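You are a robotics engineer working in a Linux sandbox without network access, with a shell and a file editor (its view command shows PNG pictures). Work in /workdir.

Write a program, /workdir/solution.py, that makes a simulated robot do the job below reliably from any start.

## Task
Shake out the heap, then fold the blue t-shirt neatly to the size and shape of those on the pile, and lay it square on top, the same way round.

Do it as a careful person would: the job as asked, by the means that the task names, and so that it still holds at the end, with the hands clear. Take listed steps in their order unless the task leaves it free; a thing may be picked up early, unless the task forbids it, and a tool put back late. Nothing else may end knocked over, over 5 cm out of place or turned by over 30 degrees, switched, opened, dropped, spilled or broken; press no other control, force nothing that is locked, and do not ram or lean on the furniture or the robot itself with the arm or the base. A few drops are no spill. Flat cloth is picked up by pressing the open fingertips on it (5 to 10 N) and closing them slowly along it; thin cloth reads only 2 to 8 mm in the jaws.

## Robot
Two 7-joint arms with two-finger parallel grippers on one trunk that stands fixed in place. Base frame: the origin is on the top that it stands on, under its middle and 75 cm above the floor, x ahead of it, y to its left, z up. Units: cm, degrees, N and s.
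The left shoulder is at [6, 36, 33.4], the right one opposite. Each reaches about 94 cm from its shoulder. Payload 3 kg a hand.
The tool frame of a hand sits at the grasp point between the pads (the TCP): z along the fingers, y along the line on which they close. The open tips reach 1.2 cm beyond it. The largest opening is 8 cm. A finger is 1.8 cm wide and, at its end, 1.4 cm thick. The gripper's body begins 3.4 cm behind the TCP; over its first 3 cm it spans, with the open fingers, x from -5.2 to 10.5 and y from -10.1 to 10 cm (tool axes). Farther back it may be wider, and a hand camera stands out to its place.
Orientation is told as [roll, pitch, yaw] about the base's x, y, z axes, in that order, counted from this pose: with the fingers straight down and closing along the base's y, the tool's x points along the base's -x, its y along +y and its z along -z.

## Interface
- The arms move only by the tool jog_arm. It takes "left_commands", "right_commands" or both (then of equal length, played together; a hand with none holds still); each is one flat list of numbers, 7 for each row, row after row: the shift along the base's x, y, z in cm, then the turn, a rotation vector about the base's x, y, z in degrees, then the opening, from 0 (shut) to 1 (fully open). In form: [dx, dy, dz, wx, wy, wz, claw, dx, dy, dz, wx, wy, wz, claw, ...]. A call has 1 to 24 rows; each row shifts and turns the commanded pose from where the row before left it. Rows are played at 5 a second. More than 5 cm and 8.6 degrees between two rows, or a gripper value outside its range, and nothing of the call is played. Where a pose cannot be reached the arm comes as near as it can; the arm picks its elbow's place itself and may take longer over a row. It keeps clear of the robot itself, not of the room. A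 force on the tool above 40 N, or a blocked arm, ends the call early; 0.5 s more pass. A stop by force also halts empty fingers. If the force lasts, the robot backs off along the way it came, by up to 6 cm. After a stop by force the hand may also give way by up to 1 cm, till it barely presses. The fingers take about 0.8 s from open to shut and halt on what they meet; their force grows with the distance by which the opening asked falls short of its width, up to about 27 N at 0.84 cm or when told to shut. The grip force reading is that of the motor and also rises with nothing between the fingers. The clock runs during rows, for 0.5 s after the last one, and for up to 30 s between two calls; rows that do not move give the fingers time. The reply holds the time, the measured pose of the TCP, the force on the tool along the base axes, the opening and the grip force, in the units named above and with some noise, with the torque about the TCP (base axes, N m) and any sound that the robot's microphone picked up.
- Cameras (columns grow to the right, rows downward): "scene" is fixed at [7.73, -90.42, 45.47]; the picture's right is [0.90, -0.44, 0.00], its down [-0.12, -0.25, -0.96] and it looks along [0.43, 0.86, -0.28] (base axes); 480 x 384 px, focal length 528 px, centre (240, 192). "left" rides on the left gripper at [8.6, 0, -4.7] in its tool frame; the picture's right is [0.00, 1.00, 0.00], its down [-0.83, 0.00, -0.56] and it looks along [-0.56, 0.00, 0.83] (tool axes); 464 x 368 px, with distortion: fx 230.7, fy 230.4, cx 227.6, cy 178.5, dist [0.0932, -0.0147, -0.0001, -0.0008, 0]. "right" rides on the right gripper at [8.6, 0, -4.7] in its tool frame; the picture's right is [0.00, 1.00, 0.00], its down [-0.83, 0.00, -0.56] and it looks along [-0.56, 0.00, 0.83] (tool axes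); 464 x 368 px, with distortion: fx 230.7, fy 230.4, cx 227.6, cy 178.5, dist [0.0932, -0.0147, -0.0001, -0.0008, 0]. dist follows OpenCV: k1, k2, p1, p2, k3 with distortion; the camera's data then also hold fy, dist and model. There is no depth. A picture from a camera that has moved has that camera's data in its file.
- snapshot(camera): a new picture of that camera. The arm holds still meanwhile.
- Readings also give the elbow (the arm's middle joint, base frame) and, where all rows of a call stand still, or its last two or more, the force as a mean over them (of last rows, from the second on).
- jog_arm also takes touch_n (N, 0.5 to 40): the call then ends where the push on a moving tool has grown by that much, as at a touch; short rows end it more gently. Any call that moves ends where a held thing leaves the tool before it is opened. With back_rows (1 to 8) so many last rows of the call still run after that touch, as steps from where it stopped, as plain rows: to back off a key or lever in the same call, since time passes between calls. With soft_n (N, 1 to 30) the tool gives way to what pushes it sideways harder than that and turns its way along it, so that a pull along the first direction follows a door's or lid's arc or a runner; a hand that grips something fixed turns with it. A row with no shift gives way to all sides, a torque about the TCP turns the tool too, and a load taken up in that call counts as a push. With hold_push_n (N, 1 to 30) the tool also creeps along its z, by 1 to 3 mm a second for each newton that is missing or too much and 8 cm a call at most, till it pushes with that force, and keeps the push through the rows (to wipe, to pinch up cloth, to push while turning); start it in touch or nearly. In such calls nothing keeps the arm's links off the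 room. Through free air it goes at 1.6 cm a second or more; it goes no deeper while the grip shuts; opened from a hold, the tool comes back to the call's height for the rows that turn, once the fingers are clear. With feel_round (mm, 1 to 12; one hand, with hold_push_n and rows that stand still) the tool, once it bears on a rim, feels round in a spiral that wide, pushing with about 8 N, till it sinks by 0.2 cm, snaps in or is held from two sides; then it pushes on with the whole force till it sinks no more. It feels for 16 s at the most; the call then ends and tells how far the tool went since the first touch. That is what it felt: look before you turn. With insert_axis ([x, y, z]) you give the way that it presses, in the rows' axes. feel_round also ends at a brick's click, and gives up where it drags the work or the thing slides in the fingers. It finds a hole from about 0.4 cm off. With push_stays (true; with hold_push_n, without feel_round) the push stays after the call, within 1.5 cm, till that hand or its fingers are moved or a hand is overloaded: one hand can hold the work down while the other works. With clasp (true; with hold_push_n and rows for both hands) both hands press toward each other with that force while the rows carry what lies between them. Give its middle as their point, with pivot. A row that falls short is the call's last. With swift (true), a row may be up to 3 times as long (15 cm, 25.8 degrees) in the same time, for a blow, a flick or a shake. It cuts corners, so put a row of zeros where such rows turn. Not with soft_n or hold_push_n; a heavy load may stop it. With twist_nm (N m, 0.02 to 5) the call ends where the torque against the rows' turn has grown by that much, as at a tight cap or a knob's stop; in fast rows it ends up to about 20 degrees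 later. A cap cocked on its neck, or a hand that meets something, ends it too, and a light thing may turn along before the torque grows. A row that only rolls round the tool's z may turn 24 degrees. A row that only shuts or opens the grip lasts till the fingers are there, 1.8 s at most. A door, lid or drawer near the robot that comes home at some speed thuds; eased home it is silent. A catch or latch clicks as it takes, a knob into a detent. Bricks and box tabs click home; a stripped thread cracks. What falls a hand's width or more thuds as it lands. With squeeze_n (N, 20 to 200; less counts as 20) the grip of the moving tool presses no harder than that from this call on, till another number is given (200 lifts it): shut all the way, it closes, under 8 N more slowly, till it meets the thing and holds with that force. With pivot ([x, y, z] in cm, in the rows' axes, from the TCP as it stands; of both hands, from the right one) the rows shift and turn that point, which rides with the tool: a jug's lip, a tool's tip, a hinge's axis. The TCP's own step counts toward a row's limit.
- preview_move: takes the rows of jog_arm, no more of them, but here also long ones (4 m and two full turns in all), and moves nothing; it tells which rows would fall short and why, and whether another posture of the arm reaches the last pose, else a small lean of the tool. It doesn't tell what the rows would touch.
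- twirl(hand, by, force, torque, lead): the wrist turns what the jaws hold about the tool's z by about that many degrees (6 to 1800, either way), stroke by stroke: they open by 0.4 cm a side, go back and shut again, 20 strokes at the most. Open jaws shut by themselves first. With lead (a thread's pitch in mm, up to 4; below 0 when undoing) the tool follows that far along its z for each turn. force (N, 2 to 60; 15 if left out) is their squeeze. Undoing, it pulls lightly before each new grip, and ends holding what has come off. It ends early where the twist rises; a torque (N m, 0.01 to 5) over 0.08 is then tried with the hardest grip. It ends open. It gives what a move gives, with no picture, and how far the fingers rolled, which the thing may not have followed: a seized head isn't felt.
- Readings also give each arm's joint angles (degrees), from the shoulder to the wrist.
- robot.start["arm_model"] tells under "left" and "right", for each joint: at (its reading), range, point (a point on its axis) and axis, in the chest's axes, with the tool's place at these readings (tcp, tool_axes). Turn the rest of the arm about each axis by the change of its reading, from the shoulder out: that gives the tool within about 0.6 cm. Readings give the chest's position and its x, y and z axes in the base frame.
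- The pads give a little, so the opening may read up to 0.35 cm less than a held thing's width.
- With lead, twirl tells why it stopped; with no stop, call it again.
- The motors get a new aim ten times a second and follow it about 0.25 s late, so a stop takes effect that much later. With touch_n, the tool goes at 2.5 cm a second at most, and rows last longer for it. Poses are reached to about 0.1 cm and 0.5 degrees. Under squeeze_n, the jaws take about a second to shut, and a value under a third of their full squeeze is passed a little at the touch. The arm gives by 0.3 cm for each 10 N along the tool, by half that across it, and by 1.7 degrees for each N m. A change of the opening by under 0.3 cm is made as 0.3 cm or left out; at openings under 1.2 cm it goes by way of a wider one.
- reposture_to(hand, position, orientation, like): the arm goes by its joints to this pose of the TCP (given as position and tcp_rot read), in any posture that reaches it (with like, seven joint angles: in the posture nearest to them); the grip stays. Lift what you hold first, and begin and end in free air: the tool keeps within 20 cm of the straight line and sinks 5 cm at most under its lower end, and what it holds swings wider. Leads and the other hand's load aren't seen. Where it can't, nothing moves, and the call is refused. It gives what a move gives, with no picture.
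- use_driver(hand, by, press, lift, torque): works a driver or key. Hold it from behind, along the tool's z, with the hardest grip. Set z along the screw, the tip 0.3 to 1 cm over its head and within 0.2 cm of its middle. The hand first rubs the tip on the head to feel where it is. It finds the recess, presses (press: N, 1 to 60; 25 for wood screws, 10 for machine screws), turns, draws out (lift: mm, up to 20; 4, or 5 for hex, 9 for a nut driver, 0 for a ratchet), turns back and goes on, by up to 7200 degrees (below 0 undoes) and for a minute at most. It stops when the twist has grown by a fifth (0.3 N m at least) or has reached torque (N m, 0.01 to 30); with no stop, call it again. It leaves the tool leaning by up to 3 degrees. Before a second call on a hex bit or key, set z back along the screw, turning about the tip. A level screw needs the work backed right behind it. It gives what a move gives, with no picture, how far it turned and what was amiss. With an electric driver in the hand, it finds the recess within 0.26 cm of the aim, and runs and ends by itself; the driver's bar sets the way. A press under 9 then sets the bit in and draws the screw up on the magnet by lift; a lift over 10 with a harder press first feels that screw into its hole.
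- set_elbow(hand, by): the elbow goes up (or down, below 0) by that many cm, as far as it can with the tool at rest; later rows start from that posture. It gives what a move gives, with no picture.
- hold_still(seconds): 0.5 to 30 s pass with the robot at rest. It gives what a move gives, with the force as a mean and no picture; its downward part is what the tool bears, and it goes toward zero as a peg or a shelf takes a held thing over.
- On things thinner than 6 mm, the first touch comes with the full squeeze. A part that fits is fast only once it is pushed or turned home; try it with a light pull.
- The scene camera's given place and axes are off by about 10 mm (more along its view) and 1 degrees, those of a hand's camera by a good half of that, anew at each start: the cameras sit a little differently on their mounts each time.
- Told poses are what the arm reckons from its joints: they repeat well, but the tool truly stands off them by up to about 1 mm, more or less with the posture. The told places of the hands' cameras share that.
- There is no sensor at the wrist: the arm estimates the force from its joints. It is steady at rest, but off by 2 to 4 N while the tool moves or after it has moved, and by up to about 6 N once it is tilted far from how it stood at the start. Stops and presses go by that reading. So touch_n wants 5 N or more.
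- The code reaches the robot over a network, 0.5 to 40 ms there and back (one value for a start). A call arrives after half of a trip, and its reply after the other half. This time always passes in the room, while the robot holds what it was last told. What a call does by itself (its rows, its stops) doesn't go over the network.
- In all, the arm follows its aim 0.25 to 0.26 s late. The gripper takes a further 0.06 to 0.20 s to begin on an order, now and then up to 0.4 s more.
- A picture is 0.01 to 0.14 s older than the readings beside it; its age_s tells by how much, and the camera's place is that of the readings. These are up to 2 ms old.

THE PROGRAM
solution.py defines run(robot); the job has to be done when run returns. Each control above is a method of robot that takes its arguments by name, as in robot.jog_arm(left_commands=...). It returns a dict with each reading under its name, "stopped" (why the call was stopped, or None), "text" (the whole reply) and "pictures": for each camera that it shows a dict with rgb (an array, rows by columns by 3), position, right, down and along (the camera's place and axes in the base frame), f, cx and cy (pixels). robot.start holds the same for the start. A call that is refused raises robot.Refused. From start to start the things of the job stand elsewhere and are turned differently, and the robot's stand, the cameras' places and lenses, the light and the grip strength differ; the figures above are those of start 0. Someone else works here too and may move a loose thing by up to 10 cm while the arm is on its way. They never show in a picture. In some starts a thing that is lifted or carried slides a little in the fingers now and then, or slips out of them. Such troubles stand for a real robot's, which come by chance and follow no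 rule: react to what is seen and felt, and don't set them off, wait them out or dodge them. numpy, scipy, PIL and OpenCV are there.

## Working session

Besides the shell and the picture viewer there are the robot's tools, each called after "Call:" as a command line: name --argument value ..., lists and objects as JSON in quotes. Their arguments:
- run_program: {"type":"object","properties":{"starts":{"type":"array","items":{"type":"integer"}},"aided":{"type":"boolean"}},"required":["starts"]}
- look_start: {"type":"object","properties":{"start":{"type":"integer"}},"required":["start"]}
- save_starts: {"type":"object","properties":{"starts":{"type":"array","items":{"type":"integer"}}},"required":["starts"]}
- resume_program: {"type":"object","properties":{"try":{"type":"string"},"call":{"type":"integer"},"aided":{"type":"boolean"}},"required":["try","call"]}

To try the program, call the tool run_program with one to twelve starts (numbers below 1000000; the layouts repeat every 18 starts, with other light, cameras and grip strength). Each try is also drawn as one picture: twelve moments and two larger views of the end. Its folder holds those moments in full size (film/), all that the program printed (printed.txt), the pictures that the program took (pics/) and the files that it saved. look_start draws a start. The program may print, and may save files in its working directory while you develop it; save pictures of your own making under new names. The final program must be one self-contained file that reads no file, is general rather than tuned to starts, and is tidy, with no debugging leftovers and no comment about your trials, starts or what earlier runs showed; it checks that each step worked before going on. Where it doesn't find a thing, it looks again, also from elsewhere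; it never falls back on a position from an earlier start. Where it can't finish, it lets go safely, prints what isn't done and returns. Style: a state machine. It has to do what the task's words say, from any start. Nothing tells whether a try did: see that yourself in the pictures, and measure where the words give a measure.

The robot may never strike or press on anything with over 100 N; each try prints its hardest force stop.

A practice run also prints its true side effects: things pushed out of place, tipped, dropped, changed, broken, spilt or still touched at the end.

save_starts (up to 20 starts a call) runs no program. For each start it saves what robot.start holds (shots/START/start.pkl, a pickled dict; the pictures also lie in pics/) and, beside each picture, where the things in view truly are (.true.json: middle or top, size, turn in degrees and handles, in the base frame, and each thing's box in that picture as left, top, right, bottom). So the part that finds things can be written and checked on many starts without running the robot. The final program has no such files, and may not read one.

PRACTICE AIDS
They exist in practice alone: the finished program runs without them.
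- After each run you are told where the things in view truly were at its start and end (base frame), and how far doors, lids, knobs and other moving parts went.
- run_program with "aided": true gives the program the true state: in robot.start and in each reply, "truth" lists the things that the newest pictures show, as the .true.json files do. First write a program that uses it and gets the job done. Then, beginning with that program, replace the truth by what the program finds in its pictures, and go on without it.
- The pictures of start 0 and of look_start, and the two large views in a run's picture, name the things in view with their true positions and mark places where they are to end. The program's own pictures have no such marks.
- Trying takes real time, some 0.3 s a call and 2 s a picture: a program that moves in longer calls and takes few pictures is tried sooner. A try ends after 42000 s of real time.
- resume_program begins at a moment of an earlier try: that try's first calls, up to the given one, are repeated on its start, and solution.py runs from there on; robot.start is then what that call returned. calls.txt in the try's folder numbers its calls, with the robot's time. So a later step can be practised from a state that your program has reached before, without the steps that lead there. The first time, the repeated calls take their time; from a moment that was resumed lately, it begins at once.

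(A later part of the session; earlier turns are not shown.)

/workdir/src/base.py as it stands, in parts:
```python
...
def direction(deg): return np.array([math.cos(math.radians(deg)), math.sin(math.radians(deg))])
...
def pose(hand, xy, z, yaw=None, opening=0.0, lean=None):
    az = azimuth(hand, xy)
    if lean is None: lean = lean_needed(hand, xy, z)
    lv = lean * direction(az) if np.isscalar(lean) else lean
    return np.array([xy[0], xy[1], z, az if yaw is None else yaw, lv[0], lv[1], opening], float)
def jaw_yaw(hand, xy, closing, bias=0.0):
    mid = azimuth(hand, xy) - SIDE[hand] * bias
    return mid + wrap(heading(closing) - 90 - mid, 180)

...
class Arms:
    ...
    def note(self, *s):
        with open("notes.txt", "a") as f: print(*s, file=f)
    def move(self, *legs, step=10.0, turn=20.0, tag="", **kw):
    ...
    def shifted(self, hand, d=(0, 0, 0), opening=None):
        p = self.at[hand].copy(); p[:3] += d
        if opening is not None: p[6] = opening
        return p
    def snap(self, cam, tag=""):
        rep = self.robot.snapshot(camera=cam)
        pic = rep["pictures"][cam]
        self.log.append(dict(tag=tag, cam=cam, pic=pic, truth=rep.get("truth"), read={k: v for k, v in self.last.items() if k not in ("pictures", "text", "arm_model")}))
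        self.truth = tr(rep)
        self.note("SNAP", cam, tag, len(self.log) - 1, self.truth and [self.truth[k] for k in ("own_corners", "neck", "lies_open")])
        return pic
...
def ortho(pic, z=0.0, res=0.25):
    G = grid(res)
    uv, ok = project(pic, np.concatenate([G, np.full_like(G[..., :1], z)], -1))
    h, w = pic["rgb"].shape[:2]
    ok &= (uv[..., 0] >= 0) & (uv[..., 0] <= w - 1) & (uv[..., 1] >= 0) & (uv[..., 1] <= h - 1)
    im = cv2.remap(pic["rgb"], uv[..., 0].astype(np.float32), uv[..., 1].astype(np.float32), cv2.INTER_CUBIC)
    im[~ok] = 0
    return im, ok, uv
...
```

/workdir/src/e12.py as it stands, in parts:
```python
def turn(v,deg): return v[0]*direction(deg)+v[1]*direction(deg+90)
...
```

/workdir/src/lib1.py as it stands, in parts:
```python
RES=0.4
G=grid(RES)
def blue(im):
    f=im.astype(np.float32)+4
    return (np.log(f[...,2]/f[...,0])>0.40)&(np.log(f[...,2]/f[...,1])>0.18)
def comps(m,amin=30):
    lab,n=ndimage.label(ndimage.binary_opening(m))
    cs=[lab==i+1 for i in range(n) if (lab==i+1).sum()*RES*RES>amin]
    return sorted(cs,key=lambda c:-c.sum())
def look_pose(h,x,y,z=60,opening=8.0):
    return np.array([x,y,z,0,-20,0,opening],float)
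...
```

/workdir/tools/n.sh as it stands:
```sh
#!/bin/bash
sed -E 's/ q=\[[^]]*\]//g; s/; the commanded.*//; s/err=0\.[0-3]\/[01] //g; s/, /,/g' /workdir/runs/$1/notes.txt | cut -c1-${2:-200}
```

View /workdir/view/a.png

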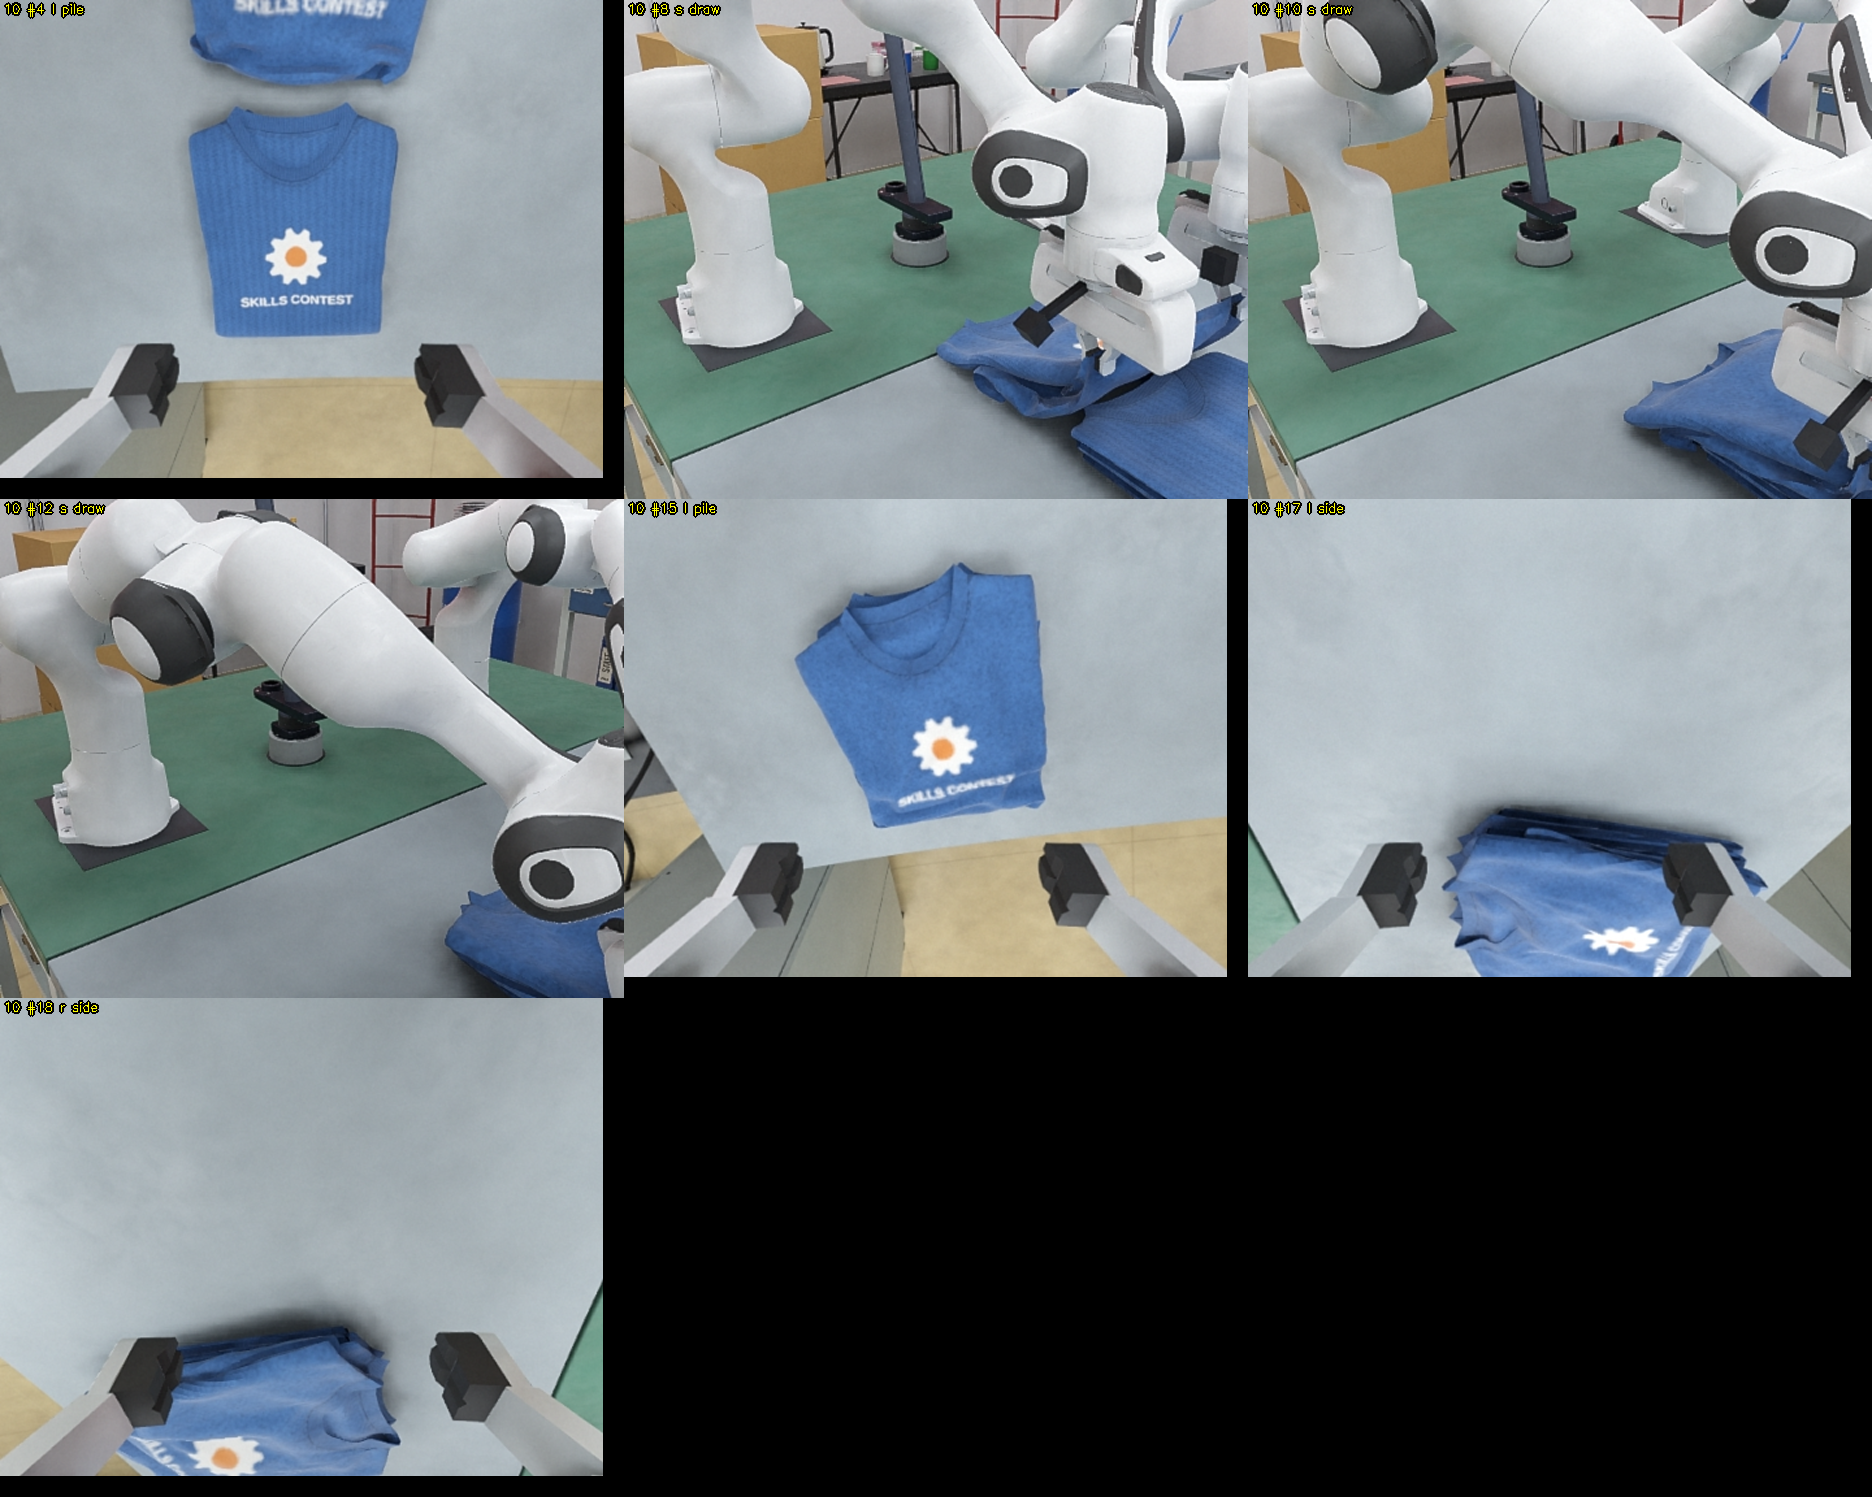

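```bash
cd /workdir && cat > src/e14.py <<'EOF'
def go(a,robot):
    a.move({"left":look_pose("left",45,35),"right":look_pose("right",40,-45,40)},tag="look")
    il,ok,_=ortho(a.snap("left"),3,RES)
    c=G[comps(blue(il)&(G[...,1]>0))[0]].mean(0)
    def peek(c,what):
        a.move({"left":a.shifted("left",(0,0,4))},{"left":pose("left",c+(-20,-20),22,45,8,lean=0)},tag="peek"); a.snap("left","peek")
        o=sorted([t for t in a.log[-1]['truth'] if t['name'].startswith('folded')],key=lambda t:-t['centre'][2])
        a.note("PILE",what,[(t['centre'],t['yaw']) for t in o])
        return np.array(o[0]['centre'][:2]),o[0]['yaw']-90,o[0]['centre'][2]+1
    c,th,top=peek(c,"start")
    def drag(off,d,F,step):
        p=c+turn(off,th)
        a.move({"left":pose("left",p,top+6,0,8)},{"left":pose("left",p,top+1.5,0,8),"step":3},tag="on")
        a.move({"left":a.shifted("left"),"rows":4},{"left":a.shifted("left",(*d,0)),"step":step},hold_push_n=F,tag="drag")
        return peek(c+d,(off,d,F,step))
    c,th,_=drag((-10,0),(-15,0),7,4.5)
    c,th,_=drag((0,0),(0,-15),4,3)
    c,th,_=drag((0,0),(0,15),11,3)
    c,th,_=drag((0,0),(0,-15),7,1)
    c,th,_=drag((-12,0),(0,10),7,2)
    c,th,_=drag((-12,0),(0,-10),7,2)
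    def push(side,s,d,dth):
        n=th+side; p=c+turn((-15.5,s),n)
        P=lambda p,z,t:np.array([*p,top-3.9+z,jaw_yaw("left",c,direction(n+90),45)+t,*(22*direction(n+t)),8])
        e=c+turn(d,n)+turn((-15.5,s),n+dth)
        a.move({"left":P(p-3*direction(n),10,0)},{"left":P(p-3*direction(n),1.75,0),"step":3},{"left":P(p,1.75,0),"step":2},{"left":P(e,1.75,dth),"step":2.5},tag="push")
        a.move({"left":a.shifted("left",(*(-2*direction(n)),0))})
        return peek(c+turn(d,n),("push",side,s,d,dth,"want",(c+turn(d,n)).round(1).tolist(),th+dth+90))
    c,th,_=push(90,-4,(20,5.6),0)
    c,th,_=push(-90,-4,(20,2),18)
EOF
cat src/base.py src/lib1.py src/lib2.py src/e12.py src/e14.py > solution.py
```

```text
(no output)
```

Call:
run_program --starts '[12,35,26]' --aided true

```text
start 12: the program ran to its end; ended at 55 s after 36 calls; force stops 0; side effects: shirts was pushed out of place; picture: runs/025_start12/film.png
truly, at the start (base frame, cm): blue t-shirt middle [41.3, -27.6, 3.9], its own corners (two of the hem, then the upper outer ends) [[31.9, -27.3, 0.0], [42.6, -25.9, -0.3], [31.8, -39.2, 0.7], [35.2, -20.8, -0.4]], the middle of its top edge [51.8, -32.1, 0.0], 12% lying open
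truly, at the end (base frame, cm): blue t-shirt middle [41.3, -27.6, 3.9], its own corners (two of the hem, then the upper outer ends) [[31.9, -27.3, 0.0], [42.6, -25.9, -0.3], [31.8, -39.2, 0.7], [35.2, -20.8, -0.4]], the middle of its top edge [51.8, -32.1, 0.0], 12% lying open; folded blue t-shirt middle [71.8, 24.9, 2.4], turned 107.0 degrees

start 35: the program ran to its end; ended at 55 s after 36 calls; force stops 0; side effects: shirts was pushed out of place; picture: runs/025_start35/film.png
truly, at the start (base frame, cm): blue t-shirt middle [51.0, -20.7, 5.2], its own corners (two of the hem, then the upper outer ends) [[43.5, -15.4, 0.0], [45.7, -17.6, 0.0], [41.5, -24.1, 2.4], [42.7, -23.5, -0.1]], the middle of its top edge [53.8, -22.1, 8.6], 10% lying open
truly, at the end (base frame, cm): blue t-shirt middle [51.0, -20.7, 5.2], its own corners (two of the hem, then the upper outer ends) [[43.5, -15.4, 0.0], [45.7, -17.6, 0.0], [41.5, -24.1, 2.4], [42.7, -23.5, -0.1]], the middle of its top edge [53.8, -22.1, 8.6], 10% lying open
exception

start 26: the program ran to its end; ended at 54 s after 36 calls; force stops 0; side effects: shirts was pushed out of place; picture: runs/025_start26/film.png
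truly, at the start (base frame, cm): blue t-shirt middle [44.4, -24.8, 5.3], its own corners (two of the hem, then the upper outer ends) [[52.6, -28.8, 0.1], [50.1, -26.9, 0.1], [53.2, -19.9, 2.5], [52.1, -20.7, 0.1]], the middle of its top edge [41.4, -23.8, 8.7], 10% lying open
truly, at the end (base frame, cm): blue t-shirt middle [44.4, -24.8, 5.3], its own corners (two of the hem, then the upper outer ends) [[52.6, -28.8, 0.1], [50.1, -26.9, 0.1], [53.2, -19.9, 2.5], [52.1, -20.7, 0.1]], the middle of its top edge [41.4, -23.8, 8.7], 10% lying open
exception
```

```bash
cd /workdir; for s in 12 35 26; do tools/n.sh 025_start$s 130 | grep -v "SNAP\|^peek\|^on\|^ n=\|^look" | sed 's/dt=.* l\[/[/'; done
```

```text
PILE start [([83.0,37.2,2.4],85.0),([82.5,37.9,0.4],83.0)]
drag n=8 [58,38,4,0,1,0] err=0.5/1 F=[5,-2,8] o=8.00/0
PILE ((-10,0),(-15,0),7,4.5) [([71.1,37.0,2.4],85.0),([72.0,37.8,0.4],82.0)]
drag n=9 [71,22,4,0,0,0] err=0.4/0 F=[1,3,3] o=7.99/0
PILE ((0,0),(0,-15),4,3) [([70.7,25.3,2.4],90.0),([71.7,25.7,0.4],87.0)]
drag n=10 [71,40,4,0,0,0] err=0.6/0 F=[3,-7,8] o=7.98/0
PILE ((0,0),(0,15),11,3) [([70.8,39.8,2.4],90.0),([71.8,40.1,0.4],87.0)]
drag n=19 [71,25,4,0,0,0] err=0.7/0 F=[0,3,7] o=7.97/0
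PILE ((0,0),(0,-15),7,1) [([71.0,26.4,2.4],91.0),([71.9,26.7,0.4],88.0)]
drag n=9 [59,36,4,0,0,0] err=0.4/0 F=[-1,-5,6] o=7.97/0
PILE ((-12,0),(0,10),7,2) [([70.8,32.6,2.4],82.0),([71.8,33.6,0.4],79.0)]
drag n=9 [59,24,4,0,0,0] err=0.5/0 F=[-1,4,7] o=7.98/0
PILE ((-12,0),(0,-10),7,2) [([70.8,25.7,2.4],87.0),([71.8,26.4,0.4],85.0)]
push n=21S [69,30,1,-93,1,22] F=[0,-4,1] o=8.00/0
PILE ('push',90,-4,(20,5.6),0,'want',[66.3,46.0],87.0) [([69.5,45.1,2.4],87.0),([70.7,45.2,0.4],86.0)]
push n=21S [62,39,1,-75,6,-21] F=[2,2,1] o=8.00/0
PILE ('push',-90,-4,(20,2),18,'want',[70.5,25.0],105.0) [([71.8,24.9,2.4],107.0),([73.3,26.7,0.4],107.0)]
PILE start [([79.7,50.8,2.8],76.0),([79.5,52.3,0.7],73.0)]
drag n=8 [55,53,4,0,0,0] err=1.0/0 F=[1,0,0] o=7.99/0
PILE ((-10,0),(-15,0),7,4.5) [([66.8,50.9,2.8],76.0)]
drag n=9 [67,36,5,0,0,0] err=0.5/0 F=[0,4,2] o=7.99/0
PILE ((0,0),(0,-15),4,3) [([67.3,38.9,2.8],91.0)]
drag n=9 [68,54,5,-1,0,0] err=0.8/0 F=[1,-5,12] o=7.94/0
PILE ((0,0),(0,15),11,3) [([67.4,52.9,2.8],86.0),([78.4,55.3,0.7],83.0)]
drag n=19 [67,38,5,0,0,0] err=0.7/0 F=[0,5,6] o=7.99/0
PILE ((0,0),(0,-15),7,1) [([67.6,38.9,2.8],88.0)]
drag n=9 [56,49,4,0,0,0] err=1.3/0 F=[0,-1,3] o=7.99/0
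PILE ((-12,0),(0,10),7,2) [([67.9,42.9,2.8],63.0),([79.7,44.8,0.7],71.0)]
drag n=9 [57,38,4,0,0,0] err=1.2/0 F=[0,2,2] o=7.99/0
PILE ((-12,0),(0,-10),7,2) [([68.6,34.7,2.8],71.0)]
push n=22S [69,39,2,-109,7,21] F=[-2,-1,-1] o=7.99/0
PILE ('push',90,-4,(20,5.6),0,'want',[69.8,55.4],71.0) [([73.7,55.1,2.8],56.0),([82.9,51.1,0.7],70.0)]
push n=19S [75,66,12,54,-10,-15] err=19.2/20 F=[0,0,1] o=7.99/0
PILE ('push',-90,-4,(20,2),18,'want',[64.2,37.4],74.0) []
Traceback (most recent call last):
  File "solution.py",line 184,in run
    try: go(a,robot)
         ~~^^^^^^^^^
  File "solution.py",line 386,in go
    c,th,_=push(-90,-4,(20,2),18)
           ~~~~^^^^^^^^^^^^^^^^^^
  File "solution.py",line 384,in push
    return peek(c+turn(d,n),("push",side,s,d,dth,"want",(c+turn(d,n)).round(1).tolist(),th+dth+90))
  File "solution.py",line 365,in peek
    return np.array(o[0]['centre'][:2]),o[0]['yaw']-90,o[0]['centre'][2]+1
                    ~^^^
IndexError: list index out of range

PILE start [([68.2,44.7,2.9],88.0),([67.7,45.8,0.9],86.0)]
drag n=8 [43,45,5,0,0,0] err=0.5/0 F=[-1,2,5] o=8.01/0
PILE ((-10,0),(-15,0),7,4.5) [([57.1,45.6,2.9],92.0),([58.7,46.2,0.9],88.0)]
drag n=9 [57,30,5,0,0,0] err=0.6/0 F=[-1,2,2] o=8.01/0
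PILE ((0,0),(0,-15),4,3) [([57.3,34.4,2.9],95.0),([59.0,34.8,0.9],91.0)]
drag n=9 [57,49,5,0,0,0] err=0.7/0 F=[1,-2,9] o=7.98/0
PILE ((0,0),(0,15),11,3) [([57.4,48.2,2.9],94.0),([59.2,48.7,0.9],90.0)]
drag n=19 [57,33,5,0,0,0] err=0.6/0 F=[0,3,8] o=7.98/0
PILE ((0,0),(0,-15),7,1) [([57.6,34.8,2.9],94.0),([59.3,35.3,0.9],90.0)]
drag n=9 [46,44,5,0,0,0] err=0.5/0 F=[1,-2,4] o=7.98/0
PILE ((-12,0),(0,10),7,2) [([57.1,40.3,2.9],85.0),([58.9,41.2,0.9],81.0)]
drag n=9 [45,31,5,0,0,0] err=0.5/0 F=[2,2,5] o=7.95/0
PILE ((-12,0),(0,-10),7,2) [([56.5,35.1,2.9],95.0),([58.3,37.4,0.9],89.0)]
push n=21S [54,39,2,-85,-2,22] F=[-1,0,1] o=8.01/0
PILE ('push',90,-4,(20,5.6),0,'want',[49.2,54.5],95.0) [([49.9,53.8,2.9],95.0),([52.0,55.0,0.9],90.0)]
push n=21S [31,35,21,37,0,1] err=26.2/104 F=[0,0,0] o=8.01/0
PILE ('push',-90,-4,(20,2),18,'want',[53.6,34.1],113.0) []
Traceback (most recent call last):
  File "solution.py",line 184,in run
    try: go(a,robot)
         ~~^^^^^^^^^
  File "solution.py",line 386,in go
    c,th,_=push(-90,-4,(20,2),18)
           ~~~~^^^^^^^^^^^^^^^^^^
  File "solution.py",line 384,in push
    return peek(c+turn(d,n),("push",side,s,d,dth,"want",(c+turn(d,n)).round(1).tolist(),th+dth+90))
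  File "solution.py",line 365,in peek
    return np.array(o[0]['centre'][:2]),o[0]['yaw']-90,o[0]['centre'][2]+1
                    ~^^^
IndexError: list index out of range
```

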